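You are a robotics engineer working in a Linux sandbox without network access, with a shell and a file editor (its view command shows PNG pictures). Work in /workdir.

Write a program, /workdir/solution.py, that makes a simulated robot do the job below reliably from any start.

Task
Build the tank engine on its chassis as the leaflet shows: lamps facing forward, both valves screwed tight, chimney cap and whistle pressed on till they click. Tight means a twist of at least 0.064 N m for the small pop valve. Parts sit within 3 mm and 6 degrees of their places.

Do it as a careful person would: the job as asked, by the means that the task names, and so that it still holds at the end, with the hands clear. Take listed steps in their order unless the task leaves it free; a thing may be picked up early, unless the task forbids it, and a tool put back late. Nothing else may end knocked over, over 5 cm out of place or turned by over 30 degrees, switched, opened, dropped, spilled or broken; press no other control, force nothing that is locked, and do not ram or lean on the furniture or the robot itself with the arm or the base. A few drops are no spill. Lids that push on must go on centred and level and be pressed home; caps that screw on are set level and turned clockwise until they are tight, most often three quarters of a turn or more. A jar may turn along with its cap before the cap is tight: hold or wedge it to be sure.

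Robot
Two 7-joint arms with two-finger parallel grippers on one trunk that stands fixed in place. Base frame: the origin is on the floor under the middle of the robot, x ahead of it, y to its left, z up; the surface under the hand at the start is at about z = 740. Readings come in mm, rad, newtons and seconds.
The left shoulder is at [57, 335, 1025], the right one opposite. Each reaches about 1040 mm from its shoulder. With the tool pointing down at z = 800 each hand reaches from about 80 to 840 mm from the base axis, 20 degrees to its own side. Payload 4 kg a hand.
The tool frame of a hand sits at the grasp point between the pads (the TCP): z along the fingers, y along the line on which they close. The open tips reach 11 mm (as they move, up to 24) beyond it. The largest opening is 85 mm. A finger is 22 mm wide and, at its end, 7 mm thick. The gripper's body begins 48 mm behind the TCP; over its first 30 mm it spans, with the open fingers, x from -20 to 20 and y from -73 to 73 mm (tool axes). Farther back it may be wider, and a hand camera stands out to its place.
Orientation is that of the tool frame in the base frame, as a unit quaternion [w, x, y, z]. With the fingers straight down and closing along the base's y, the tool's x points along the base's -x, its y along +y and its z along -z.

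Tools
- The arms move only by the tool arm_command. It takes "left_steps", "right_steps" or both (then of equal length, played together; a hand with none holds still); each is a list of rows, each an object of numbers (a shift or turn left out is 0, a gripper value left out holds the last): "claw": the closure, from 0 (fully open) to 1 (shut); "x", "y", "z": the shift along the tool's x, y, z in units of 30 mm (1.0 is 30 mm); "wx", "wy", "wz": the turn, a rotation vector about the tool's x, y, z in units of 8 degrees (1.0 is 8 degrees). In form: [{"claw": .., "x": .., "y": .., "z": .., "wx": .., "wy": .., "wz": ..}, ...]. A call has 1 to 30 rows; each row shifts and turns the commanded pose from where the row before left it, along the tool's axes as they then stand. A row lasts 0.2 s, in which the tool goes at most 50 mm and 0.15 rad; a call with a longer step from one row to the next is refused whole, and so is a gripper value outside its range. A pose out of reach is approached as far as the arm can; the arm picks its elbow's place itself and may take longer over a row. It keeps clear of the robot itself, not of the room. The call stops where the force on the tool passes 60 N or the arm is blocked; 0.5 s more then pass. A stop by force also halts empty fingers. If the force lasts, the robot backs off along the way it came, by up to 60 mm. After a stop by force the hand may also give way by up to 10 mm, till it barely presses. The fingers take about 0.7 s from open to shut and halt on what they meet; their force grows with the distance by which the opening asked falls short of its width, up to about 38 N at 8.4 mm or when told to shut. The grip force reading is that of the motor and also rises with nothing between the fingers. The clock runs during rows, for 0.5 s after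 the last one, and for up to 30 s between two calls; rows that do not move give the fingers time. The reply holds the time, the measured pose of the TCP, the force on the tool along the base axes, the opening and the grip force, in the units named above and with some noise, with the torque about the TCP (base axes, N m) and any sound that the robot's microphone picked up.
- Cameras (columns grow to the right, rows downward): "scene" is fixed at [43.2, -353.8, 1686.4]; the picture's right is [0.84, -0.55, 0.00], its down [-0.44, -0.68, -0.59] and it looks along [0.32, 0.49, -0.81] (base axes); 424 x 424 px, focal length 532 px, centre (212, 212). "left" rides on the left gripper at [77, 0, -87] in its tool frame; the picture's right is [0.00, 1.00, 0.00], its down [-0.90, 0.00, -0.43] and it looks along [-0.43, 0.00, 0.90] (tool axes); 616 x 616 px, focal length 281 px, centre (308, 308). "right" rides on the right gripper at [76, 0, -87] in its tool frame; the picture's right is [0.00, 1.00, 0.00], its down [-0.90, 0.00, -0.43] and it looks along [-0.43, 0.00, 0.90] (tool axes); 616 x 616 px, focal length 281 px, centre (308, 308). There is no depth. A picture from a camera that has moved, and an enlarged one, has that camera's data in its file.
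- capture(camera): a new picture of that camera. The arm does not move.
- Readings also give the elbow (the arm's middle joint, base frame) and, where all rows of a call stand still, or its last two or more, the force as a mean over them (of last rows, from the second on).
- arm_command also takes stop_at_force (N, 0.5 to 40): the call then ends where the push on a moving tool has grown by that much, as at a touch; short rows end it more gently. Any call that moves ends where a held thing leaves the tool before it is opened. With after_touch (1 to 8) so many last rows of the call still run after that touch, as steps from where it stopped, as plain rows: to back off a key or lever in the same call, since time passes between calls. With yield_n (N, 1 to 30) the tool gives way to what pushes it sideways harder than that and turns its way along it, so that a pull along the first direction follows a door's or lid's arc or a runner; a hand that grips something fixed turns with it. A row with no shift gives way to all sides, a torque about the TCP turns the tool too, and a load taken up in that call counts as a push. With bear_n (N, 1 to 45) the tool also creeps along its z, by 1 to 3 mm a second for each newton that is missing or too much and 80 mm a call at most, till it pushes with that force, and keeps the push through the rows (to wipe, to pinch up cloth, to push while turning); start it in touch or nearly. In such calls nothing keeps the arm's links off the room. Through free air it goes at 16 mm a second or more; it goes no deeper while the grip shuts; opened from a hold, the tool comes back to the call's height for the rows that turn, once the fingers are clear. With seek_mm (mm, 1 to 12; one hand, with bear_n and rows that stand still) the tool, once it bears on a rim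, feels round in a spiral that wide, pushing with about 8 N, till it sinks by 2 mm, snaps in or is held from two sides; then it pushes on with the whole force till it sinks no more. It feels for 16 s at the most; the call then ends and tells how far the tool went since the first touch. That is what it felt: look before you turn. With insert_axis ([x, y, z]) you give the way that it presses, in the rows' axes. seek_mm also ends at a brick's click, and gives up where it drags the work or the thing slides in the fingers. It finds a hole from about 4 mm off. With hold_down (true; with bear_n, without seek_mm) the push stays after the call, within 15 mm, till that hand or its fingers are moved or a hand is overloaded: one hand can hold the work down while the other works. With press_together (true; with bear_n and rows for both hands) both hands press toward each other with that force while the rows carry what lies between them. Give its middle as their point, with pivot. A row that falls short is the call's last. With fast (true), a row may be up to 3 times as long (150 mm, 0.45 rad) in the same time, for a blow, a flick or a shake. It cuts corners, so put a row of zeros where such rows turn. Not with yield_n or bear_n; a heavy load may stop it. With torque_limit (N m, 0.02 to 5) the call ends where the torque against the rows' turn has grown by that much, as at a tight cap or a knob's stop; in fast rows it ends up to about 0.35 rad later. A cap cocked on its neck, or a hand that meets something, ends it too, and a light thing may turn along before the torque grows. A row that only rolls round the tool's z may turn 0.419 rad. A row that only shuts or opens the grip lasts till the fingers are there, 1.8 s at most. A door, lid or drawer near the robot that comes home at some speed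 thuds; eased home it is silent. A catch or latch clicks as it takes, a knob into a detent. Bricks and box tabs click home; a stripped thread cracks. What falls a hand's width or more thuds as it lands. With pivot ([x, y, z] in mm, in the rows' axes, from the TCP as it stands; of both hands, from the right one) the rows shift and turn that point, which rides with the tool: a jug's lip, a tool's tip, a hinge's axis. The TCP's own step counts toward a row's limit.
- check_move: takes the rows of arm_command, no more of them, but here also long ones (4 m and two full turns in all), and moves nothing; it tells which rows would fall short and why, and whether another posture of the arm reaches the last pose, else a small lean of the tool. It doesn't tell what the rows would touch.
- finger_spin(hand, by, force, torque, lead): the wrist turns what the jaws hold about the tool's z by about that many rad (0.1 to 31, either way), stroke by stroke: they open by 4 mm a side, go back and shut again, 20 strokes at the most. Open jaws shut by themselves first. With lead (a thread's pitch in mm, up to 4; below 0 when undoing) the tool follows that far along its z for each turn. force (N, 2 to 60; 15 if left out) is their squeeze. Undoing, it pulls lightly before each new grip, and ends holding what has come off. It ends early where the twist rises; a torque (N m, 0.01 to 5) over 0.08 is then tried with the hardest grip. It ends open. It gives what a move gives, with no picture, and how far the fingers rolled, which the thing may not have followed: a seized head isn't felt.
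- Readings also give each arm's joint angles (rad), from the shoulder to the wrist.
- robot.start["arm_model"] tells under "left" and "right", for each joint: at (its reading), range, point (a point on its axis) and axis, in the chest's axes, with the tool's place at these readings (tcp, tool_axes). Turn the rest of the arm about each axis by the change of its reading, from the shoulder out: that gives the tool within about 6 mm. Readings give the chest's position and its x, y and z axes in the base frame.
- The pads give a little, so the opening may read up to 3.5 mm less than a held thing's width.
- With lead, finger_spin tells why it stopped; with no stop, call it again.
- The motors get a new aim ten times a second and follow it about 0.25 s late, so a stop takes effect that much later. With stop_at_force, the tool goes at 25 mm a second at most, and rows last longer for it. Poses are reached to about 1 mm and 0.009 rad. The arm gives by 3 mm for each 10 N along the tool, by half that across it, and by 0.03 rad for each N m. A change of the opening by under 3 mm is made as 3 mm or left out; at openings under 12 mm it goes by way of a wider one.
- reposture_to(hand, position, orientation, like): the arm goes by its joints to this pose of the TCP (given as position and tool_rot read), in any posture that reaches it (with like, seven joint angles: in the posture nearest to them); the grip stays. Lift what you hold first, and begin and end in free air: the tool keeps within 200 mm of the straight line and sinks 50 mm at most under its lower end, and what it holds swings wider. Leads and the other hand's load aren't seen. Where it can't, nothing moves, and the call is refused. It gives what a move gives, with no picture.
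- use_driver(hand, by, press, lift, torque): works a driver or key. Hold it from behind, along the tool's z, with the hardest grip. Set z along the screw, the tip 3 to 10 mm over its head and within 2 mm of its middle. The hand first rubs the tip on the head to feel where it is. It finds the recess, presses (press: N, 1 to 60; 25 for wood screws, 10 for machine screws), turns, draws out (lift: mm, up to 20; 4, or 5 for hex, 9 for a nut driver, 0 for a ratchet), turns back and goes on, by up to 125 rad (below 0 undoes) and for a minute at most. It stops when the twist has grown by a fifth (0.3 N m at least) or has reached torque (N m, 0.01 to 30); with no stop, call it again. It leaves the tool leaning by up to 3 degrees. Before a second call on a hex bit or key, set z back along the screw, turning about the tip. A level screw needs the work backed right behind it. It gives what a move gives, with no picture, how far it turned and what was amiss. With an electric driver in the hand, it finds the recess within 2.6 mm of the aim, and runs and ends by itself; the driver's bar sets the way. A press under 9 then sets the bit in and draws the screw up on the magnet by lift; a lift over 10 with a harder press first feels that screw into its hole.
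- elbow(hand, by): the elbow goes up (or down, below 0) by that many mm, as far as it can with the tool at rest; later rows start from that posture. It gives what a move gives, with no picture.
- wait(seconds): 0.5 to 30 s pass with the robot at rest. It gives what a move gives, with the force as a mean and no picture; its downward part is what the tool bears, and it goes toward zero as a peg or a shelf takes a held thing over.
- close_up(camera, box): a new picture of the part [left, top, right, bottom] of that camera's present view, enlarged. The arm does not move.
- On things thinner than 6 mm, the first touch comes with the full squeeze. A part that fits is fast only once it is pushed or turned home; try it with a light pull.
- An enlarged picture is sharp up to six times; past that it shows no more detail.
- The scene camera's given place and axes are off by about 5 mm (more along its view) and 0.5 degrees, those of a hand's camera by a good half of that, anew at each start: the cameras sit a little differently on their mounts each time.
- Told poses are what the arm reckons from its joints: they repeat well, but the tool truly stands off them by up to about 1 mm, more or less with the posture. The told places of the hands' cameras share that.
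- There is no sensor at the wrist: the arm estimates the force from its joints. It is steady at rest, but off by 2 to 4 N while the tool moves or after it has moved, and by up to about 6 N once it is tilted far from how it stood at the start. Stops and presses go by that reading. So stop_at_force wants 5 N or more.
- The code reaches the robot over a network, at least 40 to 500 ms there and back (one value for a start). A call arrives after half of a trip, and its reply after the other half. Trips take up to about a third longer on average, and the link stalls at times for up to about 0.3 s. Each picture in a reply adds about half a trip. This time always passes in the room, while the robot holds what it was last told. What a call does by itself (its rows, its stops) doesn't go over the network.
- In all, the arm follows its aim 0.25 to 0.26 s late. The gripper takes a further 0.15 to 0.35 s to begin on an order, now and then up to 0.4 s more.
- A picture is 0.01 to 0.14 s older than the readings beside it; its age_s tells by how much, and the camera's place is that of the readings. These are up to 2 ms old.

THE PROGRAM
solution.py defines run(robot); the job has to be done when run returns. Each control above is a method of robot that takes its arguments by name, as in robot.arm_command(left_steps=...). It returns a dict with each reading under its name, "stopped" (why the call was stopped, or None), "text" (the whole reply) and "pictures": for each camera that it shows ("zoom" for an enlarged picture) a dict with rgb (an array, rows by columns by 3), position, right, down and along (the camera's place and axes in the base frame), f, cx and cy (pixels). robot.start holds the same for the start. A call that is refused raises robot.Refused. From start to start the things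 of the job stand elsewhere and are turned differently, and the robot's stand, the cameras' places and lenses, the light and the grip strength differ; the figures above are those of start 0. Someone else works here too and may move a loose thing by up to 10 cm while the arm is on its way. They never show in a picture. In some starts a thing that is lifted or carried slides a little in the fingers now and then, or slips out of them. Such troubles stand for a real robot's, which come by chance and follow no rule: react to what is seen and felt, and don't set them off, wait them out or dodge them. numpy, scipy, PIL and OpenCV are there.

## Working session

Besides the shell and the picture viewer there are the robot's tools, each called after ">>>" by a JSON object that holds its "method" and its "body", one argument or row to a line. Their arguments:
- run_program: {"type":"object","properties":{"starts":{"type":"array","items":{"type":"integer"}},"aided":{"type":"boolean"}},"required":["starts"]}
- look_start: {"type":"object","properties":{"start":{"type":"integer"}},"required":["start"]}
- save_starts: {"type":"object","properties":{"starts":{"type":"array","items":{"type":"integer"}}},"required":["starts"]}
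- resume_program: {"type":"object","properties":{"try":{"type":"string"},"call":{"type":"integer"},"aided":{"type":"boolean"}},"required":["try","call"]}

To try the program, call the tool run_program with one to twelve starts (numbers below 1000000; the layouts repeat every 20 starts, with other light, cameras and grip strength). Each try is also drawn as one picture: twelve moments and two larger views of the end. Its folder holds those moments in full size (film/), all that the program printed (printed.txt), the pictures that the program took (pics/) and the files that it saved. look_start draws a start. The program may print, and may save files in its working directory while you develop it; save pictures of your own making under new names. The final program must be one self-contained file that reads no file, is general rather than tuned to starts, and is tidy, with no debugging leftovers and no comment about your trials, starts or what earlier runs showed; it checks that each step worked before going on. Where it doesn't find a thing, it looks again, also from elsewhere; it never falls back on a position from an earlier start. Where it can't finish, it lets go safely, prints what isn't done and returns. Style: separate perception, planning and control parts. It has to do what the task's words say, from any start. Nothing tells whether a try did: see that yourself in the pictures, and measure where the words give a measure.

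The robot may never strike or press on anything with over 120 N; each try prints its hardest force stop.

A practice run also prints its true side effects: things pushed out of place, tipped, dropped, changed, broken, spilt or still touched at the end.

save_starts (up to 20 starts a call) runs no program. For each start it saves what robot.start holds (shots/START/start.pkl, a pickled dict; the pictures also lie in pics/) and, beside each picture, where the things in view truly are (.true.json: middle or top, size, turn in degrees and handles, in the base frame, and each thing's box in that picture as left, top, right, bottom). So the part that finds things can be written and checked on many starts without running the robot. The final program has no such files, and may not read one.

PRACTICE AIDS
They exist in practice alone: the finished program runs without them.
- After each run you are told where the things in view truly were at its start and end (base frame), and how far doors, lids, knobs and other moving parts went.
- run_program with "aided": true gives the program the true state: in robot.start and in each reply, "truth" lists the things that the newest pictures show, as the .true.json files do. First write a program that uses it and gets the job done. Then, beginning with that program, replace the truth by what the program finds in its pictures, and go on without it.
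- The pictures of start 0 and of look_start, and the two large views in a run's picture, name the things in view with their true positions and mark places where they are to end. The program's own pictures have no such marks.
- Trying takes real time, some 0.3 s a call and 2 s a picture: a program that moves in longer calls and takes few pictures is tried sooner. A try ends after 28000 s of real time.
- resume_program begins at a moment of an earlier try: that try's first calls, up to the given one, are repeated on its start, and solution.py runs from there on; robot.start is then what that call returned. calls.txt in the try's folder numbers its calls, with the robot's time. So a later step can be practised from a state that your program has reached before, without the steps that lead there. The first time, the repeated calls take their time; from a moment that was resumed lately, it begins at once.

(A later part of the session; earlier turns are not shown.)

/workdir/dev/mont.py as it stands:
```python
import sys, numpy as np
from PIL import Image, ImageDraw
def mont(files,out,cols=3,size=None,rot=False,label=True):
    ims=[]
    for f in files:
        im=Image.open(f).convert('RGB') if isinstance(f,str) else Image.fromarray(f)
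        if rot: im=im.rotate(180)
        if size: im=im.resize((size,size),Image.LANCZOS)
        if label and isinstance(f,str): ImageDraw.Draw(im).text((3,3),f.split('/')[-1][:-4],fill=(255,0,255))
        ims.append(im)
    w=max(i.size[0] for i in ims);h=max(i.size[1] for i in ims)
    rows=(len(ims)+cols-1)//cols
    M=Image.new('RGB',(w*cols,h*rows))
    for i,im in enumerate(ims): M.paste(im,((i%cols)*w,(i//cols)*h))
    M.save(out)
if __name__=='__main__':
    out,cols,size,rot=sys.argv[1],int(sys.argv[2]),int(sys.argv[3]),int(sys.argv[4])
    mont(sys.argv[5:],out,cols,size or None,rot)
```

>>> {"method": "run_program", "body": {
  "starts": [0,1,2,3,4,5,6,7,8,9],
  "aided": true
}}

```text
start 0: the program ran to its end; ended at 26 s after 24 calls; force stops 0; side effects: none; picture: runs/005_start0/film.png
truly, at the start (base frame, mm): engine chassis middle [382.0, 237.0, 789.0], turned -92.0 degrees; side tank middle [318.0, 500.0, 772.0], turned -90.0 degrees; filler lid middle [281.0, 507.0, 755.0], turned 27.0 degrees; small sandbox middle [451.0, -75.0, 759.0], turned -178.0 degrees; engine headlamp middle [283.0, -10.0, 758.0], turned -73.0 degrees; side tank middle [378.0, 500.0, 772.0], turned -90.0 degrees; filler lid middle [261.0, 438.0, 755.0], turned -39.0 degrees; small sandbox middle [427.0, -2.0, 759.0], turned 169.0 degrees; engine headlamp middle [277.0, 148.0, 758.0], turned -118.0 degrees; smokebox middle [269.0, 65.0, 792.0], turned 84.0 degrees; engine boiler middle [505.0, 206.0, 795.0], turned -90.0 degrees; chimney middle [320.0, -12.0, 767.0], turned -54.0 degrees; brass dome cover middle [540.0, -31.0, 763.0], turned 34.0 degrees; coal bunker middle [520.0, 525.0, 774.0], turned 0.0 degrees; coal load middle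 [442.0, 512.0, 758.0], turned 0.0 degrees; engine cab middle [521.0, 378.0, 793.0], turned 0.0 degrees
truly, at the end (base frame, mm): engine chassis middle [382.0, 237.0, 789.0], turned -92.0 degrees; side tank middle [318.0, 500.0, 772.0], turned -90.0 degrees; filler lid middle [281.0, 507.0, 755.0], turned 27.0 degrees; small sandbox middle [451.0, -75.0, 759.0], turned -178.0 degrees; engine headlamp middle [283.0, -10.0, 758.0], turned -73.0 degrees; side tank middle [378.0, 500.0, 772.0], turned -90.0 degrees; filler lid middle [261.0, 438.0, 755.0], turned -39.0 degrees; small sandbox middle [427.0, -2.0, 759.0], turned 169.0 degrees; engine headlamp middle [277.0, 148.0, 758.0], turned -118.0 degrees; smokebox middle [269.0, 65.0, 792.0], turned 84.0 degrees; engine boiler middle [505.0, 206.0, 795.0], turned -90.0 degrees; chimney middle [320.0, -12.0, 767.0], turned -54.0 degrees; brass dome cover middle [540.0, -31.0, 763.0], turned 34.0 degrees; coal bunker middle [520.0, 525.0, 774.0], turned 0.0 degrees; coal load middle [442.0, 512.0, 758.0], turned 0.0 degrees; engine cab middle [521.0, 378.0, 793.0], turned 0.0 degrees

start 1: the program ran to its end; ended at 23 s after 24 calls; force stops 0; side effects: none; picture: runs/005_start1/film.png
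truly, at the start (base frame, mm): engine chassis middle [465.0, 200.0, 789.0], turned -90.0 degrees; side tank middle [418.0, 500.0, 772.0], turned -90.0 degrees; filler lid middle [364.0, 530.0, 755.0], turned -90.0 degrees; small sandbox middle [450.0, -60.0, 759.0], turned -87.0 degrees; engine headlamp middle [380.0, 96.0, 758.0], turned 128.0 degrees; side tank middle [478.0, 500.0, 772.0], turned -90.0 degrees; filler lid middle [375.0, 451.0, 755.0], turned -137.0 degrees; small sandbox middle [415.0, -100.0, 759.0], turned -90.0 degrees; engine headlamp middle [371.0, 42.0, 758.0], turned -47.0 degrees; smokebox middle [579.0, -58.0, 792.0], turned 100.0 degrees; engine boiler middle [605.0, 206.0, 795.0], turned -90.0 degrees; chimney middle [473.0, -16.0, 767.0], turned -27.0 degrees; brass dome cover middle [564.0, 8.0, 763.0], turned -48.0 degrees; coal bunker middle [620.0, 525.0, 774.0], turned 0.0 degrees; coal load middle [524.0, 504.0, 758.0], turned -1.0 degrees; engine cab middle [621.0, 378.0, 793.0], turned 0.0 degrees
truly, at the end (base frame, mm): engine chassis middle [465.0, 200.0, 789.0], turned -90.0 degrees; side tank middle [418.0, 500.0, 772.0], turned -90.0 degrees; filler lid middle [364.0, 530.0, 755.0], turned -90.0 degrees; small sandbox middle [450.0, -60.0, 759.0], turned -87.0 degrees; engine headlamp middle [380.0, 96.0, 758.0], turned 128.0 degrees; side tank middle [478.0, 500.0, 772.0], turned -90.0 degrees; filler lid middle [375.0, 451.0, 755.0], turned -137.0 degrees; small sandbox middle [415.0, -100.0, 759.0], turned -90.0 degrees; engine headlamp middle [371.0, 42.0, 758.0], turned -47.0 degrees; smokebox middle [579.0, -58.0, 792.0], turned 100.0 degrees; engine boiler middle [605.0, 206.0, 795.0], turned -90.0 degrees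; chimney middle [473.0, -16.0, 767.0], turned -27.0 degrees; brass dome cover middle [564.0, 8.0, 763.0], turned -48.0 degrees; coal bunker middle [620.0, 525.0, 774.0], turned 0.0 degrees; coal load middle [524.0, 504.0, 758.0], turned -1.0 degrees; engine cab middle [621.0, 378.0, 793.0], turned 0.0 degrees

start 2: the program ran to its end; ended at 19 s after 24 calls; force stops 0; side effects: none; picture: runs/005_start2/film.png
truly, at the start (base frame, mm): engine chassis middle [365.0, 200.0, 789.0], turned -90.0 degrees; side tank middle [318.0, 500.0, 772.0], turned -90.0 degrees; filler lid middle [270.0, 525.0, 755.0], turned -128.0 degrees; small sandbox middle [279.0, -38.0, 759.0], turned -168.0 degrees; engine headlamp middle [261.0, 6.0, 758.0], turned 10.0 degrees; side tank middle [409.0, 418.0, 772.0], turned -4.0 degrees; filler lid middle [277.0, 482.0, 755.0], turned 75.0 degrees; small sandbox middle [336.0, -114.0, 759.0], turned -101.0 degrees; engine headlamp middle [392.0, -101.0, 758.0], turned -95.0 degrees; smokebox middle [398.0, -37.0, 792.0], turned -117.0 degrees; engine boiler middle [505.0, 206.0, 795.0], turned -90.0 degrees; chimney middle [263.0, 88.0, 767.0], turned 130.0 degrees; brass dome cover middle [539.0, -122.0, 763.0], turned 146.0 degrees; coal bunker middle [529.0, 517.0, 774.0], turned -154.0 degrees; coal load middle [442.0, 512.0, 758.0], turned 0.0 degrees; engine cab middle [521.0, 378.0, 793.0], turned 0.0 degrees
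truly, at the end (base frame, mm): engine chassis middle [365.0, 200.0, 789.0], turned -90.0 degrees; side tank middle [318.0, 500.0, 772.0], turned -90.0 degrees; filler lid middle [270.0, 525.0, 755.0], turned -128.0 degrees; small sandbox middle [279.0, -38.0, 759.0], turned -168.0 degrees; engine headlamp middle [261.0, 6.0, 758.0], turned 10.0 degrees; side tank middle [409.0, 418.0, 772.0], turned -4.0 degrees; filler lid middle [277.0, 482.0, 755.0], turned 75.0 degrees; small sandbox middle [336.0, -114.0, 759.0], turned -101.0 degrees; engine headlamp middle [392.0, -101.0, 758.0], turned -95.0 degrees; smokebox middle [398.0, -37.0, 792.0], turned -117.0 degrees; engine boiler middle [505.0, 206.0, 795.0], turned -90.0 degrees; chimney middle [263.0, 88.0, 767.0], turned 130.0 degrees; brass dome cover middle [539.0, -122.0, 763.0], turned 146.0 degrees; coal bunker middle [529.0, 517.0, 774.0], turned -154.0 degrees; coal load middle [442.0, 512.0, 758.0], turned 0.0 degrees; engine cab middle [521.0, 378.0, 793.0], turned 0.0 degrees

start 3: the program ran to its end; ended at 25 s after 24 calls; force stops 0; side effects: none; picture: runs/005_start3/film.png
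truly, at the start (base frame, mm): engine chassis middle [465.0, 250.0, 789.0], turned -90.0 degrees; side tank middle [418.0, 550.0, 772.0], turned -90.0 degrees; filler lid middle [549.0, 497.0, 755.0], turned -135.0 degrees; small sandbox middle [376.0, 169.0, 759.0], turned -63.0 degrees; engine headlamp middle [558.0, 45.0, 758.0], turned -23.0 degrees; side tank middle [478.0, 550.0, 772.0], turned -90.0 degrees; filler lid middle [360.0, 484.0, 755.0], turned -148.0 degrees; small sandbox middle [414.0, 26.0, 759.0], turned 124.0 degrees; engine headlamp middle [628.0, -4.0, 758.0], turned 27.0 degrees; smokebox middle [570.0, -4.0, 792.0], turned -90.0 degrees; engine boiler middle [612.0, 256.0, 795.0], turned -69.0 degrees; chimney middle [412.0, -25.0, 767.0], turned 170.0 degrees; brass dome cover middle [508.0, -51.0, 763.0], turned -26.0 degrees; coal bunker middle [620.0, 575.0, 774.0], turned 0.0 degrees; coal load middle [545.0, 580.0, 758.0], turned 167.0 degrees; engine cab middle [621.0, 428.0, 793.0], turned 0.0 degrees
truly, at the end (base frame, mm): engine chassis middle [465.0, 250.0, 789.0], turned -90.0 degrees; side tank middle [418.0, 550.0, 772.0], turned -90.0 degrees; filler lid middle [549.0, 497.0, 755.0], turned -135.0 degrees; small sandbox middle [376.0, 169.0, 759.0], turned -63.0 degrees; engine headlamp middle [558.0, 45.0, 758.0], turned -23.0 degrees; side tank middle [478.0, 550.0, 772.0], turned -90.0 degrees; filler lid middle [360.0, 484.0, 755.0], turned -148.0 degrees; small sandbox middle [414.0, 26.0, 759.0], turned 124.0 degrees; engine headlamp middle [628.0, -4.0, 758.0], turned 27.0 degrees; smokebox middle [570.0, -4.0, 792.0], turned -90.0 degrees; engine boiler middle [612.0, 256.0, 795.0], turned -69.0 degrees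; chimney middle [412.0, -25.0, 767.0], turned 170.0 degrees; brass dome cover middle [508.0, -51.0, 763.0], turned -26.0 degrees; coal bunker middle [620.0, 575.0, 774.0], turned 0.0 degrees; coal load middle [545.0, 580.0, 758.0], turned 167.0 degrees; engine cab middle [621.0, 428.0, 793.0], turned 0.0 degrees

start 4: the program ran to its end; ended at 15 s after 24 calls; force stops 0; side effects: none; picture: runs/005_start4/film.png
truly, at the start (base frame, mm): engine chassis middle [465.0, 200.0, 789.0], turned -90.0 degrees; side tank middle [418.0, 500.0, 772.0], turned -90.0 degrees; filler lid middle [364.0, 530.0, 755.0], turned -90.0 degrees; small sandbox middle [388.0, -51.0, 759.0], turned -145.0 degrees; engine headlamp middle [363.0, 47.0, 758.0], turned -93.0 degrees; side tank middle [478.0, 500.0, 772.0], turned -90.0 degrees; filler lid middle [364.0, 475.0, 755.0], turned -90.0 degrees; small sandbox middle [415.0, -100.0, 759.0], turned -90.0 degrees; engine headlamp middle [558.0, 2.0, 758.0], turned 97.0 degrees; smokebox middle [538.0, -79.0, 792.0], turned 108.0 degrees; engine boiler middle [576.0, 223.0, 795.0], turned -89.0 degrees; chimney middle [601.0, -98.0, 767.0], turned -114.0 degrees; brass dome cover middle [635.0, -52.0, 763.0], turned 124.0 degrees; coal bunker middle [620.0, 525.0, 774.0], turned 0.0 degrees; coal load middle [542.0, 512.0, 758.0], turned 0.0 degrees; engine cab middle [625.0, 391.0, 793.0], turned 103.0 degrees
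truly, at the end (base frame, mm): engine chassis middle [465.0, 200.0, 789.0], turned -90.0 degrees; side tank middle [418.0, 500.0, 772.0], turned -90.0 degrees; filler lid middle [364.0, 530.0, 755.0], turned -90.0 degrees; small sandbox middle [388.0, -51.0, 759.0], turned -145.0 degrees; engine headlamp middle [363.0, 47.0, 758.0], turned -93.0 degrees; side tank middle [478.0, 500.0, 772.0], turned -90.0 degrees; filler lid middle [364.0, 475.0, 755.0], turned -90.0 degrees; small sandbox middle [415.0, -100.0, 759.0], turned -90.0 degrees; engine headlamp middle [558.0, 2.0, 758.0], turned 97.0 degrees; smokebox middle [538.0, -79.0, 792.0], turned 108.0 degrees; engine boiler middle [576.0, 223.0, 795.0], turned -89.0 degrees; chimney middle [601.0, -98.0, 767.0], turned -114.0 degrees; brass dome cover middle [635.0, -52.0, 763.0], turned 124.0 degrees; coal bunker middle [620.0, 525.0, 774.0], turned 0.0 degrees; coal load middle [542.0, 512.0, 758.0], turned 0.0 degrees; engine cab middle [625.0, 391.0, 793.0], turned 103.0 degrees

start 5: the program ran to its end; ended at 19 s after 24 calls; force stops 0; side effects: none; picture: runs/005_start5/film.png
truly, at the start (base frame, mm): engine chassis middle [515.0, 150.0, 789.0], turned -90.0 degrees; side tank middle [468.0, 450.0, 772.0], turned -90.0 degrees; filler lid middle [414.0, 480.0, 755.0], turned -90.0 degrees; small sandbox middle [682.0, -103.0, 759.0], turned -114.0 degrees; engine headlamp middle [687.0, 7.0, 758.0], turned -120.0 degrees; side tank middle [528.0, 450.0, 772.0], turned -90.0 degrees; filler lid middle [414.0, 425.0, 755.0], turned -90.0 degrees; small sandbox middle [411.0, 85.0, 759.0], turned -16.0 degrees; engine headlamp middle [635.0, -47.0, 758.0], turned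 152.0 degrees; smokebox middle [599.0, -114.0, 792.0], turned -13.0 degrees; engine boiler middle [655.0, 156.0, 795.0], turned -90.0 degrees; chimney middle [674.0, -145.0, 767.0], turned -79.0 degrees; brass dome cover middle [421.0, -96.0, 763.0], turned -13.0 degrees; coal bunker middle [680.0, 446.0, 774.0], turned -55.0 degrees; coal load middle [592.0, 462.0, 758.0], turned 0.0 degrees; engine cab middle [671.0, 328.0, 793.0], turned 0.0 degrees
truly, at the end (base frame, mm): engine chassis middle [515.0, 150.0, 789.0], turned -90.0 degrees; side tank middle [468.0, 450.0, 772.0], turned -90.0 degrees; filler lid middle [414.0, 480.0, 755.0], turned -90.0 degrees; small sandbox middle [682.0, -103.0, 759.0], turned -114.0 degrees; engine headlamp middle [687.0, 7.0, 758.0], turned -120.0 degrees; side tank middle [528.0, 450.0, 772.0], turned -90.0 degrees; filler lid middle [414.0, 425.0, 755.0], turned -90.0 degrees; small sandbox middle [411.0, 85.0, 759.0], turned -16.0 degrees; engine headlamp middle [635.0, -47.0, 758.0], turned 152.0 degrees; smokebox middle [599.0, -114.0, 792.0], turned -13.0 degrees; engine boiler middle [655.0, 156.0, 795.0], turned -90.0 degrees; chimney middle [674.0, -145.0, 767.0], turned -79.0 degrees; brass dome cover middle [421.0, -96.0, 763.0], turned -13.0 degrees; coal bunker middle [680.0, 446.0, 774.0], turned -55.0 degrees; coal load middle [592.0, 462.0, 758.0], turned 0.0 degrees; engine cab middle [671.0, 328.0, 793.0], turned 0.0 degrees

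start 6: the program ran to its end; ended at 18 s after 24 calls; force stops 0; side effects: none; picture: runs/005_start6/film.png
truly, at the start (base frame, mm): engine chassis middle [415.0, 150.0, 789.0], turned -90.0 degrees; side tank middle [368.0, 450.0, 772.0], turned -90.0 degrees; filler lid middle [314.0, 480.0, 755.0], turned -90.0 degrees; small sandbox middle [324.0, -17.0, 759.0], turned 40.0 degrees; engine headlamp middle [335.0, -66.0, 758.0], turned 56.0 degrees; side tank middle [428.0, 450.0, 772.0], turned -90.0 degrees; filler lid middle [326.0, 383.0, 755.0], turned 38.0 degrees; small sandbox middle [463.0, -148.0, 759.0], turned 81.0 degrees; engine headlamp middle [522.0, -14.0, 758.0], turned -72.0 degrees; smokebox middle [520.0, -104.0, 792.0], turned -90.0 degrees; engine boiler middle [562.0, 169.0, 795.0], turned 66.0 degrees; chimney middle [462.0, -94.0, 767.0], turned 0.0 degrees; brass dome cover middle [377.0, -123.0, 763.0], turned 76.0 degrees; coal bunker middle [570.0, 475.0, 774.0], turned 0.0 degrees; coal load middle [496.0, 433.0, 758.0], turned 161.0 degrees; engine cab middle [571.0, 328.0, 793.0], turned 0.0 degrees
truly, at the end (base frame, mm): engine chassis middle [415.0, 150.0, 789.0], turned -90.0 degrees; side tank middle [368.0, 450.0, 772.0], turned -90.0 degrees; filler lid middle [314.0, 480.0, 755.0], turned -90.0 degrees; small sandbox middle [324.0, -17.0, 759.0], turned 40.0 degrees; engine headlamp middle [335.0, -66.0, 758.0], turned 56.0 degrees; side tank middle [428.0, 450.0, 772.0], turned -90.0 degrees; filler lid middle [326.0, 383.0, 755.0], turned 38.0 degrees; small sandbox middle [463.0, -148.0, 759.0], turned 81.0 degrees; engine headlamp middle [522.0, -14.0, 758.0], turned -72.0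 degrees; smokebox middle [520.0, -104.0, 792.0], turned -90.0 degrees; engine boiler middle [562.0, 169.0, 795.0], turned 66.0 degrees; chimney middle [462.0, -94.0, 767.0], turned 0.0 degrees; brass dome cover middle [377.0, -123.0, 763.0], turned 76.0 degrees; coal bunker middle [570.0, 475.0, 774.0], turned 0.0 degrees; coal load middle [496.0, 433.0, 758.0], turned 161.0 degrees; engine cab middle [571.0, 328.0, 793.0], turned 0.0 degrees

start 7: the program ran to its end; ended at 18 s after 24 calls; force stops 0; side effects: none; picture: runs/005_start7/film.png
truly, at the start (base frame, mm): engine chassis middle [415.0, 200.0, 789.0], turned -90.0 degrees; side tank middle [368.0, 500.0, 772.0], turned -90.0 degrees; small sandbox middle [322.0, 44.0, 759.0], turned -5.0 degrees; engine headlamp middle [459.0, -53.0, 758.0], turned -164.0 degrees; side tank middle [428.0, 500.0, 772.0], turned -90.0 degrees; filler lid middle [328.0, 483.0, 755.0], turned 160.0 degrees; small sandbox middle [519.0, 20.0, 759.0], turned 14.0 degrees; engine headlamp middle [357.0, -73.0, 758.0], turned 73.0 degrees; smokebox middle [547.0, -44.0, 792.0], turned 27.0 degrees; engine boiler middle [555.0, 206.0, 795.0], turned -90.0 degrees; chimney middle [323.0, 183.0, 767.0], turned -120.0 degrees; brass dome cover middle [425.0, -105.0, 763.0], turned -90.0 degrees; coal bunker middle [570.0, 525.0, 774.0], turned 0.0 degrees; coal load middle [493.0, 470.0, 758.0], turned 165.0 degrees; engine cab middle [571.0, 378.0, 793.0], turned 0.0 degrees; cab roof middle [618.0, -184.0, 763.0], turned -126.0 degrees
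truly, at the end (base frame, mm): engine chassis middle [415.0, 200.0, 789.0], turned -90.0 degrees; side tank middle [368.0, 500.0, 772.0], turned -90.0 degrees; filler lid middle [314.0, 530.0, 755.0], turned -90.0 degrees; small sandbox middle [322.0, 44.0, 759.0], turned -5.0 degrees; engine headlamp middle [459.0, -53.0, 758.0], turned -164.0 degrees; side tank middle [428.0, 500.0, 772.0], turned -90.0 degrees; filler lid middle [328.0, 483.0, 755.0], turned 160.0 degrees; small sandbox middle [519.0, 20.0, 759.0], turned 14.0 degrees; engine headlamp middle [357.0, -73.0, 758.0], turned 73.0 degrees; smokebox middle [547.0, -44.0, 792.0], turned 27.0 degrees; engine boiler middle [555.0, 206.0, 795.0], turned -90.0 degrees; chimney middle [323.0, 183.0, 767.0], turned -120.0 degrees; brass dome cover middle [425.0, -105.0, 763.0], turned -90.0 degrees; coal bunker middle [570.0, 525.0, 774.0], turned 0.0 degrees; coal load middle [493.0, 470.0, 758.0], turned 165.0 degrees; engine cab middle [571.0, 378.0, 793.0], turned 0.0 degrees

start 8: the program ran to its end; ended at 16 s after 24 calls; force stops 0; side effects: none; picture: runs/005_start8/film.png
truly, at the start (base frame, mm): engine chassis middle [465.0, 150.0, 789.0], turned -90.0 degrees; side tank middle [416.0, 429.0, 772.0], turned 79.0 degrees; filler lid middle [364.0, 480.0, 755.0], turned -90.0 degrees; small sandbox middle [409.0, -159.0, 759.0], turned -4.0 degrees; engine headlamp middle [465.0, -105.0, 758.0], turned -138.0 degrees; side tank middle [478.0, 450.0, 772.0], turned -90.0 degrees; filler lid middle [364.0, 425.0, 755.0], turned -90.0 degrees; small sandbox middle [556.0, 61.0, 759.0], turned -87.0 degrees; engine headlamp middle [402.0, -68.0, 758.0], turned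 103.0 degrees; smokebox middle [555.0, -122.0, 792.0], turned -8.0 degrees; engine boiler middle [605.0, 156.0, 795.0], turned -90.0 degrees; chimney middle [419.0, -119.0, 767.0], turned -154.0 degrees; brass dome cover middle [475.0, -155.0, 763.0], turned -90.0 degrees; coal bunker middle [620.0, 475.0, 774.0], turned 0.0 degrees; coal load middle [542.0, 462.0, 758.0], turned 0.0 degrees; engine cab middle [621.0, 328.0, 793.0], turned 0.0 degrees
truly, at the end (base frame, mm): engine chassis middle [465.0, 150.0, 789.0], turned -90.0 degrees; side tank middle [416.0, 429.0, 772.0], turned 79.0 degrees; filler lid middle [364.0, 480.0, 755.0], turned -90.0 degrees; small sandbox middle [409.0, -159.0, 759.0], turned -4.0 degrees; engine headlamp middle [465.0, -105.0, 758.0], turned -138.0 degrees; side tank middle [478.0, 450.0, 772.0], turned -90.0 degrees; filler lid middle [364.0, 425.0, 755.0], turned -90.0 degrees; small sandbox middle [556.0, 61.0, 759.0], turned -87.0 degrees; engine headlamp middle [402.0, -68.0, 758.0], turned 103.0 degrees; smokebox middle [555.0, -122.0, 792.0], turned -8.0 degrees; engine boiler middle [605.0, 156.0, 795.0], turned -90.0 degrees; chimney middle [419.0, -119.0, 767.0], turned -154.0 degrees; brass dome cover middle [475.0, -155.0, 763.0], turned -90.0 degrees; coal bunker middle [620.0, 475.0, 774.0], turned 0.0 degrees; coal load middle [542.0, 462.0, 758.0], turned 0.0 degrees; engine cab middle [621.0, 328.0, 793.0], turned 0.0 degrees

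start 9: the program ran to its end; ended at 14 s after 24 calls; force stops 0; side effects: none; picture: runs/005_start9/film.png
truly, at the start (base frame, mm): engine chassis middle [515.0, 250.0, 789.0], turned -90.0 degrees; side tank middle [468.0, 550.0, 772.0], turned -90.0 degrees; filler lid middle [485.0, 458.0, 755.0], turned -90.0 degrees; small sandbox middle [467.0, 29.0, 759.0], turned -11.0 degrees; engine headlamp middle [622.0, 53.0, 758.0], turned -13.0 degrees; side tank middle [528.0, 550.0, 772.0], turned -90.0 degrees; filler lid middle [414.0, 525.0, 755.0], turned -90.0 degrees; small sandbox middle [428.0, 185.0, 759.0], turned -87.0 degrees; engine headlamp middle [517.0, -9.0, 758.0], turned 91.0 degrees; smokebox middle [605.0, 0.0, 792.0], turned 114.0 degrees; engine boiler middle [655.0, 256.0, 795.0], turned -90.0 degrees; chimney middle [468.0, -45.0, 767.0], turned -34.0 degrees; brass dome cover middle [525.0, -55.0, 763.0], turned -90.0 degrees; coal bunker middle [670.0, 575.0, 774.0], turned 0.0 degrees; coal load middle [590.0, 547.0, 758.0], turned -12.0 degrees; engine cab middle [690.0, 433.0, 793.0], turned 114.0 degrees
truly, at the end (base frame, mm): engine chassis middle [515.0, 250.0, 789.0], turned -90.0 degrees; side tank middle [468.0, 550.0, 772.0], turned -90.0 degrees; filler lid middle [485.0, 458.0, 755.0], turned -90.0 degrees; small sandbox middle [467.0, 29.0, 759.0], turned -11.0 degrees; engine headlamp middle [622.0, 53.0, 758.0], turned -13.0 degrees; side tank middle [528.0, 550.0, 772.0], turned -90.0 degrees; filler lid middle [414.0, 525.0, 755.0], turned -90.0 degrees; small sandbox middle [428.0, 185.0, 759.0], turned -87.0 degrees; engine headlamp middle [517.0, -9.0, 758.0], turned 91.0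 degrees; smokebox middle [605.0, 0.0, 792.0], turned 114.0 degrees; engine boiler middle [655.0, 256.0, 795.0], turned -90.0 degrees; chimney middle [468.0, -45.0, 767.0], turned -34.0 degrees; brass dome cover middle [525.0, -55.0, 763.0], turned -90.0 degrees; coal bunker middle [670.0, 575.0, 774.0], turned 0.0 degrees; coal load middle [590.0, 547.0, 758.0], turned -12.0 degrees; engine cab middle [690.0, 433.0, 793.0], turned 114.0 degrees
```

```bash
ls /workdir/runs
```

```text
002_start0
003_start0
004_start0
005_start0
005_start1
005_start2
005_start3
005_start4
005_start5
005_start6
005_start7
005_start8
005_start9
```

>>> {"method": "run_program", "body": {
  "starts": [10,11,12,13,14,15,16,17,18,19],
  "aided": true
}}

```text
start 10: the program ran to its end; ended at 19 s after 24 calls; force stops 0; side effects: none; picture: runs/006_start10/film.png
truly, at the start (base frame, mm): engine chassis middle [365.0, 100.0, 789.0], turned -90.0 degrees; side tank middle [318.0, 400.0, 772.0], turned -90.0 degrees; filler lid middle [370.0, 308.0, 755.0], turned 94.0 degrees; small sandbox middle [477.0, -17.0, 759.0], turned -113.0 degrees; engine headlamp middle [264.0, -128.0, 758.0], turned -90.0 degrees; side tank middle [378.0, 400.0, 772.0], turned -90.0 degrees; filler lid middle [322.0, 311.0, 755.0], turned 93.0 degrees; small sandbox middle [314.0, -185.0, 759.0], turned -148.0 degrees; engine headlamp middle [478.0, -127.0, 758.0], turned -146.0 degrees; smokebox middle [484.0, -186.0, 792.0], turned -16.0 degrees; engine boiler middle [505.0, 106.0, 795.0], turned -90.0 degrees; chimney middle [538.0, -176.0, 767.0], turned 7.0 degrees; brass dome cover middle [375.0, -205.0, 763.0], turned -90.0 degrees; coal bunker middle [520.0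, 425.0, 774.0], turned 0.0 degrees; coal load middle [442.0, 412.0, 758.0], turned 0.0 degrees; engine cab middle [534.0, 294.0, 793.0], turned -112.0 degrees
truly, at the end (base frame, mm): engine chassis middle [365.0, 100.0, 789.0], turned -90.0 degrees; side tank middle [318.0, 400.0, 772.0], turned -90.0 degrees; filler lid middle [370.0, 308.0, 755.0], turned 94.0 degrees; small sandbox middle [477.0, -17.0, 759.0], turned -113.0 degrees; engine headlamp middle [264.0, -128.0, 758.0], turned -90.0 degrees; side tank middle [378.0, 400.0, 772.0], turned -90.0 degrees; filler lid middle [322.0, 311.0, 755.0], turned 93.0 degrees; small sandbox middle [314.0, -185.0, 759.0], turned -148.0 degrees; engine headlamp middle [478.0, -127.0, 758.0], turned -146.0 degrees; smokebox middle [484.0, -186.0, 792.0], turned -16.0 degrees; engine boiler middle [505.0, 106.0, 795.0], turned -90.0 degrees; chimney middle [538.0, -176.0, 767.0], turned 7.0 degrees; brass dome cover middle [375.0, -205.0, 763.0], turned -90.0 degrees; coal bunker middle [520.0, 425.0, 774.0], turned 0.0 degrees; coal load middle [442.0, 412.0, 758.0], turned 0.0 degrees; engine cab middle [534.0, 294.0, 793.0], turned -112.0 degrees

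start 11: the program ran to its end; ended at 25 s after 24 calls; force stops 0; side effects: none; picture: runs/006_start11/film.png
truly, at the start (base frame, mm): engine chassis middle [465.0, 150.0, 789.0], turned -90.0 degrees; side tank middle [418.0, 450.0, 772.0], turned -90.0 degrees; filler lid middle [373.0, 466.0, 755.0], turned -43.0 degrees; small sandbox middle [598.0, -83.0, 759.0], turned 140.0 degrees; engine headlamp middle [557.0, 98.0, 758.0], turned 0.0 degrees; side tank middle [491.0, 485.0, 772.0], turned -85.0 degrees; filler lid middle [364.0, 425.0, 755.0], turned -90.0 degrees; small sandbox middle [628.0, -130.0, 759.0], turned 168.0 degrees; engine headlamp middle [377.0, -48.0, 758.0], turned -13.0 degrees; smokebox middle [478.0, -155.0, 792.0], turned 143.0 degrees; engine boiler middle [605.0, 156.0, 795.0], turned -90.0 degrees; chimney middle [374.0, -9.0, 767.0], turned -42.0 degrees; brass dome cover middle [370.0, 95.0, 763.0], turned 75.0 degrees; coal bunker middle [620.0, 475.0, 774.0], turned 0.0 degrees; coal load middle [542.0, 462.0, 758.0], turned 0.0 degrees; engine cab middle [621.0, 328.0, 793.0], turned 0.0 degrees
truly, at the end (base frame, mm): engine chassis middle [465.0, 150.0, 789.0], turned -90.0 degrees; side tank middle [418.0, 450.0, 772.0], turned -90.0 degrees; filler lid middle [373.0, 466.0, 755.0], turned -43.0 degrees; small sandbox middle [598.0, -83.0, 759.0], turned 140.0 degrees; engine headlamp middle [557.0, 98.0, 758.0], turned 0.0 degrees; side tank middle [491.0, 485.0, 772.0], turned -85.0 degrees; filler lid middle [364.0, 425.0, 755.0], turned -90.0 degrees; small sandbox middle [628.0, -130.0, 759.0], turned 168.0 degrees; engine headlamp middle [377.0, -48.0, 758.0], turned -13.0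 degrees; smokebox middle [478.0, -155.0, 792.0], turned 143.0 degrees; engine boiler middle [605.0, 156.0, 795.0], turned -90.0 degrees; chimney middle [374.0, -9.0, 767.0], turned -42.0 degrees; brass dome cover middle [370.0, 95.0, 763.0], turned 75.0 degrees; coal bunker middle [620.0, 475.0, 774.0], turned 0.0 degrees; coal load middle [542.0, 462.0, 758.0], turned 0.0 degrees; engine cab middle [621.0, 328.0, 793.0], turned 0.0 degrees

start 12: the program ran to its end; ended at 20 s after 24 calls; force stops 0; side effects: none; picture: runs/006_start12/film.png
truly, at the start (base frame, mm): engine chassis middle [515.0, 200.0, 789.0], turned -90.0 degrees; side tank middle [468.0, 500.0, 772.0], turned -90.0 degrees; filler lid middle [600.0, 420.0, 755.0], turned -26.0 degrees; small sandbox middle [413.0, 7.0, 759.0], turned -144.0 degrees; engine headlamp middle [488.0, -46.0, 758.0], turned 73.0 degrees; side tank middle [528.0, 500.0, 772.0], turned -90.0 degrees; filler lid middle [416.0, 416.0, 755.0], turned 29.0 degrees; small sandbox middle [565.0, -56.0, 759.0], turned -6.0 degrees; engine headlamp middle [596.0, -107.0, 758.0], turned -25.0 degrees; smokebox middle [688.0, -59.0, 792.0], turned -113.0 degrees; engine boiler middle [659.0, 197.0, 795.0], turned -70.0 degrees; chimney middle [609.0, -33.0, 767.0], turned 125.0 degrees; brass dome cover middle [509.0, -97.0, 763.0], turned -129.0 degrees; coal bunker middle [670.0, 525.0, 774.0], turned 0.0 degrees; coal load middle [600.0, 500.0, 758.0], turned -13.0 degrees; engine cab middle [685.0, 374.0, 793.0], turned -107.0 degrees
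truly, at the end (base frame, mm): engine chassis middle [515.0, 200.0, 789.0], turned -90.0 degrees; side tank middle [468.0, 500.0, 772.0], turned -90.0 degrees; filler lid middle [600.0, 420.0, 755.0], turned -26.0 degrees; small sandbox middle [413.0, 7.0, 759.0], turned -144.0 degrees; engine headlamp middle [488.0, -46.0, 758.0], turned 73.0 degrees; side tank middle [528.0, 500.0, 772.0], turned -90.0 degrees; filler lid middle [416.0, 416.0, 755.0], turned 29.0 degrees; small sandbox middle [565.0, -56.0, 759.0], turned -6.0 degrees; engine headlamp middle [596.0, -107.0, 758.0], turned -25.0 degrees; smokebox middle [688.0, -59.0, 792.0], turned -113.0 degrees; engine boiler middle [659.0, 197.0, 795.0], turned -70.0 degrees; chimney middle [609.0, -33.0, 767.0], turned 125.0 degrees; brass dome cover middle [509.0, -97.0, 763.0], turned -129.0 degrees; coal bunker middle [670.0, 525.0, 774.0], turned 0.0 degrees; coal load middle [600.0, 500.0, 758.0], turned -13.0 degrees; engine cab middle [685.0, 374.0, 793.0], turned -107.0 degrees

start 13: the program ran to its end; ended at 16 s after 24 calls; force stops 0; side effects: none; picture: runs/006_start13/film.png
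truly, at the start (base frame, mm): engine chassis middle [465.0, 150.0, 789.0], turned -90.0 degrees; side tank middle [418.0, 450.0, 772.0], turned -90.0 degrees; filler lid middle [364.0, 480.0, 755.0], turned -90.0 degrees; small sandbox middle [528.0, -160.0, 759.0], turned 82.0 degrees; engine headlamp middle [450.0, -127.0, 758.0], turned -12.0 degrees; side tank middle [478.0, 450.0, 772.0], turned -90.0 degrees; filler lid middle [364.0, 425.0, 755.0], turned -90.0 degrees; small sandbox middle [575.0, -19.0, 759.0], turned -33.0 degrees; engine headlamp middle [377.0, -40.0, 758.0], turned 147.0 degrees; smokebox middle [392.0, -105.0, 792.0], turned -68.0 degrees; engine boiler middle [605.0, 156.0, 795.0], turned -90.0 degrees; chimney middle [488.0, -118.0, 767.0], turned -2.0 degrees; brass dome cover middle [364.0, -172.0, 763.0], turned 32.0 degrees; coal bunker middle [620.0, 475.0, 774.0], turned 0.0 degrees; coal load middle [542.0, 462.0, 758.0], turned 0.0 degrees; engine cab middle [621.0, 328.0, 793.0], turned 0.0 degrees
truly, at the end (base frame, mm): engine chassis middle [465.0, 150.0, 789.0], turned -90.0 degrees; side tank middle [418.0, 450.0, 772.0], turned -90.0 degrees; filler lid middle [364.0, 480.0, 755.0], turned -90.0 degrees; small sandbox middle [528.0, -160.0, 759.0], turned 82.0 degrees; engine headlamp middle [450.0, -127.0, 758.0], turned -12.0 degrees; side tank middle [478.0, 450.0, 772.0], turned -90.0 degrees; filler lid middle [364.0, 425.0, 755.0], turned -90.0 degrees; small sandbox middle [575.0, -19.0, 759.0], turned -33.0 degrees; engine headlamp middle [377.0, -40.0, 758.0], turned 147.0 degrees; smokebox middle [392.0, -105.0, 792.0], turned -68.0 degrees; engine boiler middle [605.0, 156.0, 795.0], turned -90.0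 degrees; chimney middle [488.0, -118.0, 767.0], turned -2.0 degrees; brass dome cover middle [364.0, -172.0, 763.0], turned 32.0 degrees; coal bunker middle [620.0, 475.0, 774.0], turned 0.0 degrees; coal load middle [542.0, 462.0, 758.0], turned 0.0 degrees; engine cab middle [621.0, 328.0, 793.0], turned 0.0 degrees

start 14: the program ran to its end; ended at 25 s after 24 calls; force stops 0; side effects: none; picture: runs/006_start14/film.png
truly, at the start (base frame, mm): engine chassis middle [515.0, 200.0, 789.0], turned -90.0 degrees; side tank middle [468.0, 500.0, 772.0], turned -90.0 degrees; filler lid middle [414.0, 530.0, 755.0], turned -90.0 degrees; small sandbox middle [411.0, -62.0, 759.0], turned 109.0 degrees; engine headlamp middle [455.0, -80.0, 758.0], turned -168.0 degrees; side tank middle [528.0, 500.0, 772.0], turned -90.0 degrees; filler lid middle [428.0, 485.0, 755.0], turned -57.0 degrees; small sandbox middle [464.0, -119.0, 759.0], turned -177.0 degrees; engine headlamp middle [430.0, 12.0, 758.0], turned -120.0 degrees; smokebox middle [589.0, -73.0, 792.0], turned -29.0 degrees; engine boiler middle [630.0, 225.0, 795.0], turned -98.0 degrees; chimney middle [422.0, -124.0, 767.0], turned -154.0 degrees; brass dome cover middle [412.0, 140.0, 763.0], turned -51.0 degrees; coal bunker middle [670.0, 525.0, 774.0], turned 0.0 degrees; coal load middle [590.0, 457.0, 758.0], turned 24.0 degrees; engine cab middle [671.0, 378.0, 793.0], turned 0.0 degrees
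truly, at the end (base frame, mm): engine chassis middle [515.0, 200.0, 789.0], turned -90.0 degrees; side tank middle [468.0, 500.0, 772.0], turned -90.0 degrees; filler lid middle [414.0, 530.0, 755.0], turned -90.0 degrees; small sandbox middle [411.0, -62.0, 759.0], turned 109.0 degrees; engine headlamp middle [455.0, -80.0, 758.0], turned -168.0 degrees; side tank middle [528.0, 500.0, 772.0], turned -90.0 degrees; filler lid middle [428.0, 485.0, 755.0], turned -57.0 degrees; small sandbox middle [464.0, -119.0, 759.0], turned -177.0 degrees; engine headlamp middle [430.0, 12.0, 758.0], turned -120.0 degrees; smokebox middle [589.0, -73.0, 792.0], turned -29.0 degrees; engine boiler middle [630.0, 225.0, 795.0], turned -98.0 degrees; chimney middle [422.0, -124.0, 767.0], turned -154.0 degrees; brass dome cover middle [412.0, 140.0, 763.0], turned -51.0 degrees; coal bunker middle [670.0, 525.0, 774.0], turned 0.0 degrees; coal load middle [590.0, 457.0, 758.0], turned 24.0 degrees; engine cab middle [671.0, 378.0, 793.0], turned 0.0 degrees

start 15: the program ran to its end; ended at 16 s after 24 calls; force stops 0; side effects: none; picture: runs/006_start15/film.png
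truly, at the start (base frame, mm): engine chassis middle [415.0, 200.0, 789.0], turned -90.0 degrees; side tank middle [368.0, 500.0, 772.0], turned -90.0 degrees; filler lid middle [314.0, 530.0, 755.0], turned -90.0 degrees; small sandbox middle [512.0, 76.0, 759.0], turned -102.0 degrees; engine headlamp middle [330.0, -58.0, 758.0], turned 8.0 degrees; side tank middle [428.0, 500.0, 772.0], turned -90.0 degrees; filler lid middle [484.0, 416.0, 755.0], turned 40.0 degrees; small sandbox middle [365.0, -100.0, 759.0], turned -90.0 degrees; engine headlamp middle [467.0, -36.0, 758.0], turned 21.0 degrees; smokebox middle [520.0, -54.0, 792.0], turned -90.0 degrees; engine boiler middle [555.0, 206.0, 795.0], turned -90.0 degrees; chimney middle [510.0, 19.0, 767.0], turned -98.0 degrees; brass dome cover middle [588.0, -78.0, 763.0], turned -98.0 degrees; coal bunker middle [570.0, 525.0, 774.0], turned 0.0 degrees; coal load middle [492.0, 512.0, 758.0], turned 0.0 degrees; engine cab middle [571.0, 378.0, 793.0], turned 0.0 degrees
truly, at the end (base frame, mm): engine chassis middle [415.0, 200.0, 789.0], turned -90.0 degrees; side tank middle [368.0, 500.0, 772.0], turned -90.0 degrees; filler lid middle [314.0, 530.0, 755.0], turned -90.0 degrees; small sandbox middle [512.0, 76.0, 759.0], turned -102.0 degrees; engine headlamp middle [330.0, -58.0, 758.0], turned 8.0 degrees; side tank middle [428.0, 500.0, 772.0], turned -90.0 degrees; filler lid middle [484.0, 416.0, 755.0], turned 40.0 degrees; small sandbox middle [365.0, -100.0, 759.0], turned -90.0 degrees; engine headlamp middle [467.0, -36.0, 758.0], turned 21.0 degrees; smokebox middle [520.0, -54.0, 792.0], turned -90.0 degrees; engine boiler middle [555.0, 206.0, 795.0], turned -90.0 degrees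; chimney middle [510.0, 19.0, 767.0], turned -98.0 degrees; brass dome cover middle [588.0, -78.0, 763.0], turned -98.0 degrees; coal bunker middle [570.0, 525.0, 774.0], turned 0.0 degrees; coal load middle [492.0, 512.0, 758.0], turned 0.0 degrees; engine cab middle [571.0, 378.0, 793.0], turned 0.0 degrees

start 16: the program ran to its end; ended at 16 s after 24 calls; force stops 0; side effects: none; picture: runs/006_start16/film.png
truly, at the start (base frame, mm): engine chassis middle [465.0, 250.0, 789.0], turned -90.0 degrees; side tank middle [418.0, 550.0, 772.0], turned -90.0 degrees; filler lid middle [376.0, 571.0, 755.0], turned -39.0 degrees; small sandbox middle [373.0, 126.0, 759.0], turned 118.0 degrees; engine headlamp middle [546.0, -6.0, 758.0], turned -69.0 degrees; side tank middle [478.0, 550.0, 772.0], turned -90.0 degrees; filler lid middle [364.0, 525.0, 755.0], turned -90.0 degrees; small sandbox middle [398.0, -45.0, 759.0], turned 85.0 degrees; engine headlamp middle [633.0, 135.0, 758.0], turned -7.0 degrees; smokebox middle [604.0, 27.0, 792.0], turned -166.0 degrees; engine boiler middle [605.0, 256.0, 795.0], turned -90.0 degrees; chimney middle [461.0, 26.0, 767.0], turned 75.0 degrees; brass dome cover middle [507.0, -4.0, 763.0], turned 94.0 degrees; coal bunker middle [620.0, 575.0, 774.0], turned 0.0 degrees; coal load middle [542.0, 562.0, 758.0], turned 0.0 degrees; engine cab middle [621.0, 428.0, 793.0], turned 0.0 degrees
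truly, at the end (base frame, mm): engine chassis middle [465.0, 250.0, 789.0], turned -90.0 degrees; side tank middle [418.0, 550.0, 772.0], turned -90.0 degrees; filler lid middle [376.0, 571.0, 755.0], turned -39.0 degrees; small sandbox middle [373.0, 126.0, 759.0], turned 118.0 degrees; engine headlamp middle [546.0, -6.0, 758.0], turned -69.0 degrees; side tank middle [478.0, 550.0, 772.0], turned -90.0 degrees; filler lid middle [364.0, 525.0, 755.0], turned -90.0 degrees; small sandbox middle [398.0, -45.0, 759.0], turned 85.0 degrees; engine headlamp middle [633.0, 135.0, 758.0], turned -7.0 degrees; smokebox middle [604.0, 27.0, 792.0], turned -166.0 degrees; engine boiler middle [605.0, 256.0, 795.0], turned -90.0 degrees; chimney middle [461.0, 26.0, 767.0], turned 75.0 degrees; brass dome cover middle [507.0, -4.0, 763.0], turned 94.0 degrees; coal bunker middle [620.0, 575.0, 774.0], turned 0.0 degrees; coal load middle [542.0, 562.0, 758.0], turned 0.0 degrees; engine cab middle [621.0, 428.0, 793.0], turned 0.0 degrees

start 17: the program ran to its end; ended at 17 s after 24 calls; force stops 0; side effects: none; picture: runs/006_start17/film.png
truly, at the start (base frame, mm): engine chassis middle [515.0, 200.0, 789.0], turned -90.0 degrees; side tank middle [468.0, 500.0, 772.0], turned -90.0 degrees; filler lid middle [414.0, 530.0, 755.0], turned -90.0 degrees; small sandbox middle [540.0, -72.0, 759.0], turned 142.0 degrees; engine headlamp middle [417.0, 129.0, 758.0], turned -70.0 degrees; side tank middle [528.0, 500.0, 772.0], turned -90.0 degrees; filler lid middle [416.0, 437.0, 755.0], turned -1.0 degrees; small sandbox middle [412.0, 19.0, 759.0], turned 19.0 degrees; engine headlamp middle [601.0, 97.0, 758.0], turned 158.0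 degrees; smokebox middle [626.0, -18.0, 792.0], turned -5.0 degrees; engine boiler middle [655.0, 206.0, 795.0], turned -90.0 degrees; chimney middle [631.0, -85.0, 767.0], turned -32.0 degrees; brass dome cover middle [493.0, -105.0, 763.0], turned 20.0 degrees; coal bunker middle [670.0, 525.0, 774.0], turned 0.0 degrees; coal load middle [592.0, 512.0, 758.0], turned 0.0 degrees; engine cab middle [671.0, 378.0, 793.0], turned 0.0 degrees
truly, at the end (base frame, mm): engine chassis middle [515.0, 200.0, 789.0], turned -90.0 degrees; side tank middle [468.0, 500.0, 772.0], turned -90.0 degrees; filler lid middle [414.0, 530.0, 755.0], turned -90.0 degrees; small sandbox middle [540.0, -72.0, 759.0], turned 142.0 degrees; engine headlamp middle [417.0, 129.0, 758.0], turned -70.0 degrees; side tank middle [528.0, 500.0, 772.0], turned -90.0 degrees; filler lid middle [416.0, 437.0, 755.0], turned -1.0 degrees; small sandbox middle [412.0, 19.0, 759.0], turned 19.0 degrees; engine headlamp middle [601.0, 97.0, 758.0], turned 158.0 degrees; smokebox middle [626.0, -18.0, 792.0], turned -5.0 degrees; engine boiler middle [655.0, 206.0, 795.0], turned -90.0 degrees; chimney middle [631.0, -85.0, 767.0], turned -32.0 degrees; brass dome cover middle [493.0, -105.0, 763.0], turned 20.0 degrees; coal bunker middle [670.0, 525.0, 774.0], turned 0.0 degrees; coal load middle [592.0, 512.0, 758.0], turned 0.0 degrees; engine cab middle [671.0, 378.0, 793.0], turned 0.0 degrees

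start 18: the program ran to its end; ended at 17 s after 24 calls; force stops 0; side effects: none; picture: runs/006_start18/film.png
truly, at the start (base frame, mm): engine chassis middle [415.0, 200.0, 789.0], turned -90.0 degrees; side tank middle [368.0, 500.0, 772.0], turned -90.0 degrees; filler lid middle [517.0, 436.0, 755.0], turned -59.0 degrees; small sandbox middle [511.0, 29.0, 759.0], turned 12.0 degrees; engine headlamp middle [310.0, 101.0, 758.0], turned -135.0 degrees; side tank middle [428.0, 500.0, 772.0], turned -90.0 degrees; filler lid middle [327.0, 469.0, 755.0], turned 32.0 degrees; small sandbox middle [367.0, -53.0, 759.0], turned 92.0 degrees; engine headlamp middle [333.0, -59.0, 758.0], turned -38.0 degrees; smokebox middle [520.0, -54.0, 792.0], turned -90.0 degrees; engine boiler middle [555.0, 206.0, 795.0], turned -90.0 degrees; chimney middle [573.0, -75.0, 767.0], turned 8.0 degrees; brass dome cover middle [425.0, -105.0, 763.0], turned -90.0 degrees; coal bunker middle [555.0, 524.0, 774.0], turned -171.0 degrees; coal load middle [492.0, 512.0, 758.0], turned 0.0 degrees; engine cab middle [571.0, 378.0, 793.0], turned 0.0 degrees
truly, at the end (base frame, mm): engine chassis middle [415.0, 200.0, 789.0], turned -90.0 degrees; side tank middle [368.0, 500.0, 772.0], turned -90.0 degrees; filler lid middle [517.0, 436.0, 755.0], turned -59.0 degrees; small sandbox middle [511.0, 29.0, 759.0], turned 12.0 degrees; engine headlamp middle [310.0, 101.0, 758.0], turned -135.0 degrees; side tank middle [428.0, 500.0, 772.0], turned -90.0 degrees; filler lid middle [327.0, 469.0, 755.0], turned 32.0 degrees; small sandbox middle [367.0, -53.0, 759.0], turned 92.0 degrees; engine headlamp middle [333.0, -59.0, 758.0], turned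 -38.0 degrees; smokebox middle [520.0, -54.0, 792.0], turned -90.0 degrees; engine boiler middle [555.0, 206.0, 795.0], turned -90.0 degrees; chimney middle [573.0, -75.0, 767.0], turned 8.0 degrees; brass dome cover middle [425.0, -105.0, 763.0], turned -90.0 degrees; coal bunker middle [555.0, 524.0, 774.0], turned -171.0 degrees; coal load middle [492.0, 512.0, 758.0], turned 0.0 degrees; engine cab middle [571.0, 378.0, 793.0], turned 0.0 degrees

start 19: the program ran to its end; ended at 22 s after 24 calls; force stops 0; side effects: none; picture: runs/006_start19/film.png
truly, at the start (base frame, mm): engine chassis middle [465.0, 200.0, 789.0], turned -90.0 degrees; side tank middle [422.0, 517.0, 772.0], turned -92.0 degrees; filler lid middle [364.0, 530.0, 755.0], turned -90.0 degrees; small sandbox middle [561.0, -108.0, 759.0], turned -131.0 degrees; engine headlamp middle [366.0, 157.0, 758.0], turned 2.0 degrees; side tank middle [478.0, 500.0, 772.0], turned -90.0 degrees; filler lid middle [375.0, 427.0, 755.0], turned -125.0 degrees; small sandbox middle [415.0, -100.0, 759.0], turned -90.0 degrees; engine headlamp middle [599.0, -93.0, 758.0], turned 89.0 degrees; smokebox middle [526.0, -45.0, 792.0], turned 81.0 degrees; engine boiler middle [605.0, 206.0, 795.0], turned -90.0 degrees; chimney middle [372.0, 68.0, 767.0], turned 153.0 degrees; brass dome cover middle [400.0, -26.0, 763.0], turned 27.0 degrees; coal bunker middle [620.0, 525.0, 774.0], turned 0.0 degrees; coal load middle [534.0, 453.0, 758.0], turned -176.0 degrees; engine cab middle [636.0, 365.0, 793.0], turned -14.0 degrees
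truly, at the end (base frame, mm): engine chassis middle [465.0, 200.0, 789.0], turned -90.0 degrees; side tank middle [422.0, 517.0, 772.0], turned -92.0 degrees; filler lid middle [364.0, 530.0, 755.0], turned -90.0 degrees; small sandbox middle [561.0, -108.0, 759.0], turned -131.0 degrees; engine headlamp middle [366.0, 157.0, 758.0], turned 2.0 degrees; side tank middle [478.0, 500.0, 772.0], turned -90.0 degrees; filler lid middle [375.0, 427.0, 755.0], turned -125.0 degrees; small sandbox middle [415.0, -100.0, 759.0], turned -90.0 degrees; engine headlamp middle [599.0, -93.0, 758.0], turned 89.0 degrees; smokebox middle [526.0, -45.0, 792.0], turned 81.0 degrees; engine boiler middle [605.0, 206.0, 795.0], turned -90.0 degrees; chimney middle [372.0, 68.0, 767.0], turned 153.0 degrees; brass dome cover middle [400.0, -26.0, 763.0], turned 27.0 degrees; coal bunker middle [620.0, 525.0, 774.0], turned 0.0 degrees; coal load middle [534.0, 453.0, 758.0], turned -176.0 degrees; engine cab middle [636.0, 365.0, 793.0], turned -14.0 degrees
```

```bash
cd /workdir
ls runs/005_start3/pics/*.png; cat runs/005_start3/pics/005_zoom.json
```

```text
runs/005_start3/pics/000_left.png
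runs/005_start3/pics/000_right.png
runs/005_start3/pics/000_scene.png
runs/005_start3/pics/003_right.png
runs/005_start3/pics/004_zoom.png
runs/005_start3/pics/007_right.png
runs/005_start3/pics/008_zoom.png
runs/005_start3/pics/009_zoom.png
runs/005_start3/pics/010_zoom.png
runs/005_start3/pics/011_zoom.png
runs/005_start3/pics/012_zoom.png
runs/005_start3/pics/016_left.png
runs/005_start3/pics/017_zoom.png
runs/005_start3/pics/019_left.png
runs/005_start3/pics/020_zoom.png
runs/005_start3/pics/023_left.png
runs/005_start3/pics/024_zoom.png
runs/005_start3/pics/027_left.png
runs/005_start3/pics/028_zoom.pngcat: runs/005_start3/pics/005_zoom.json: No such file or directory
```

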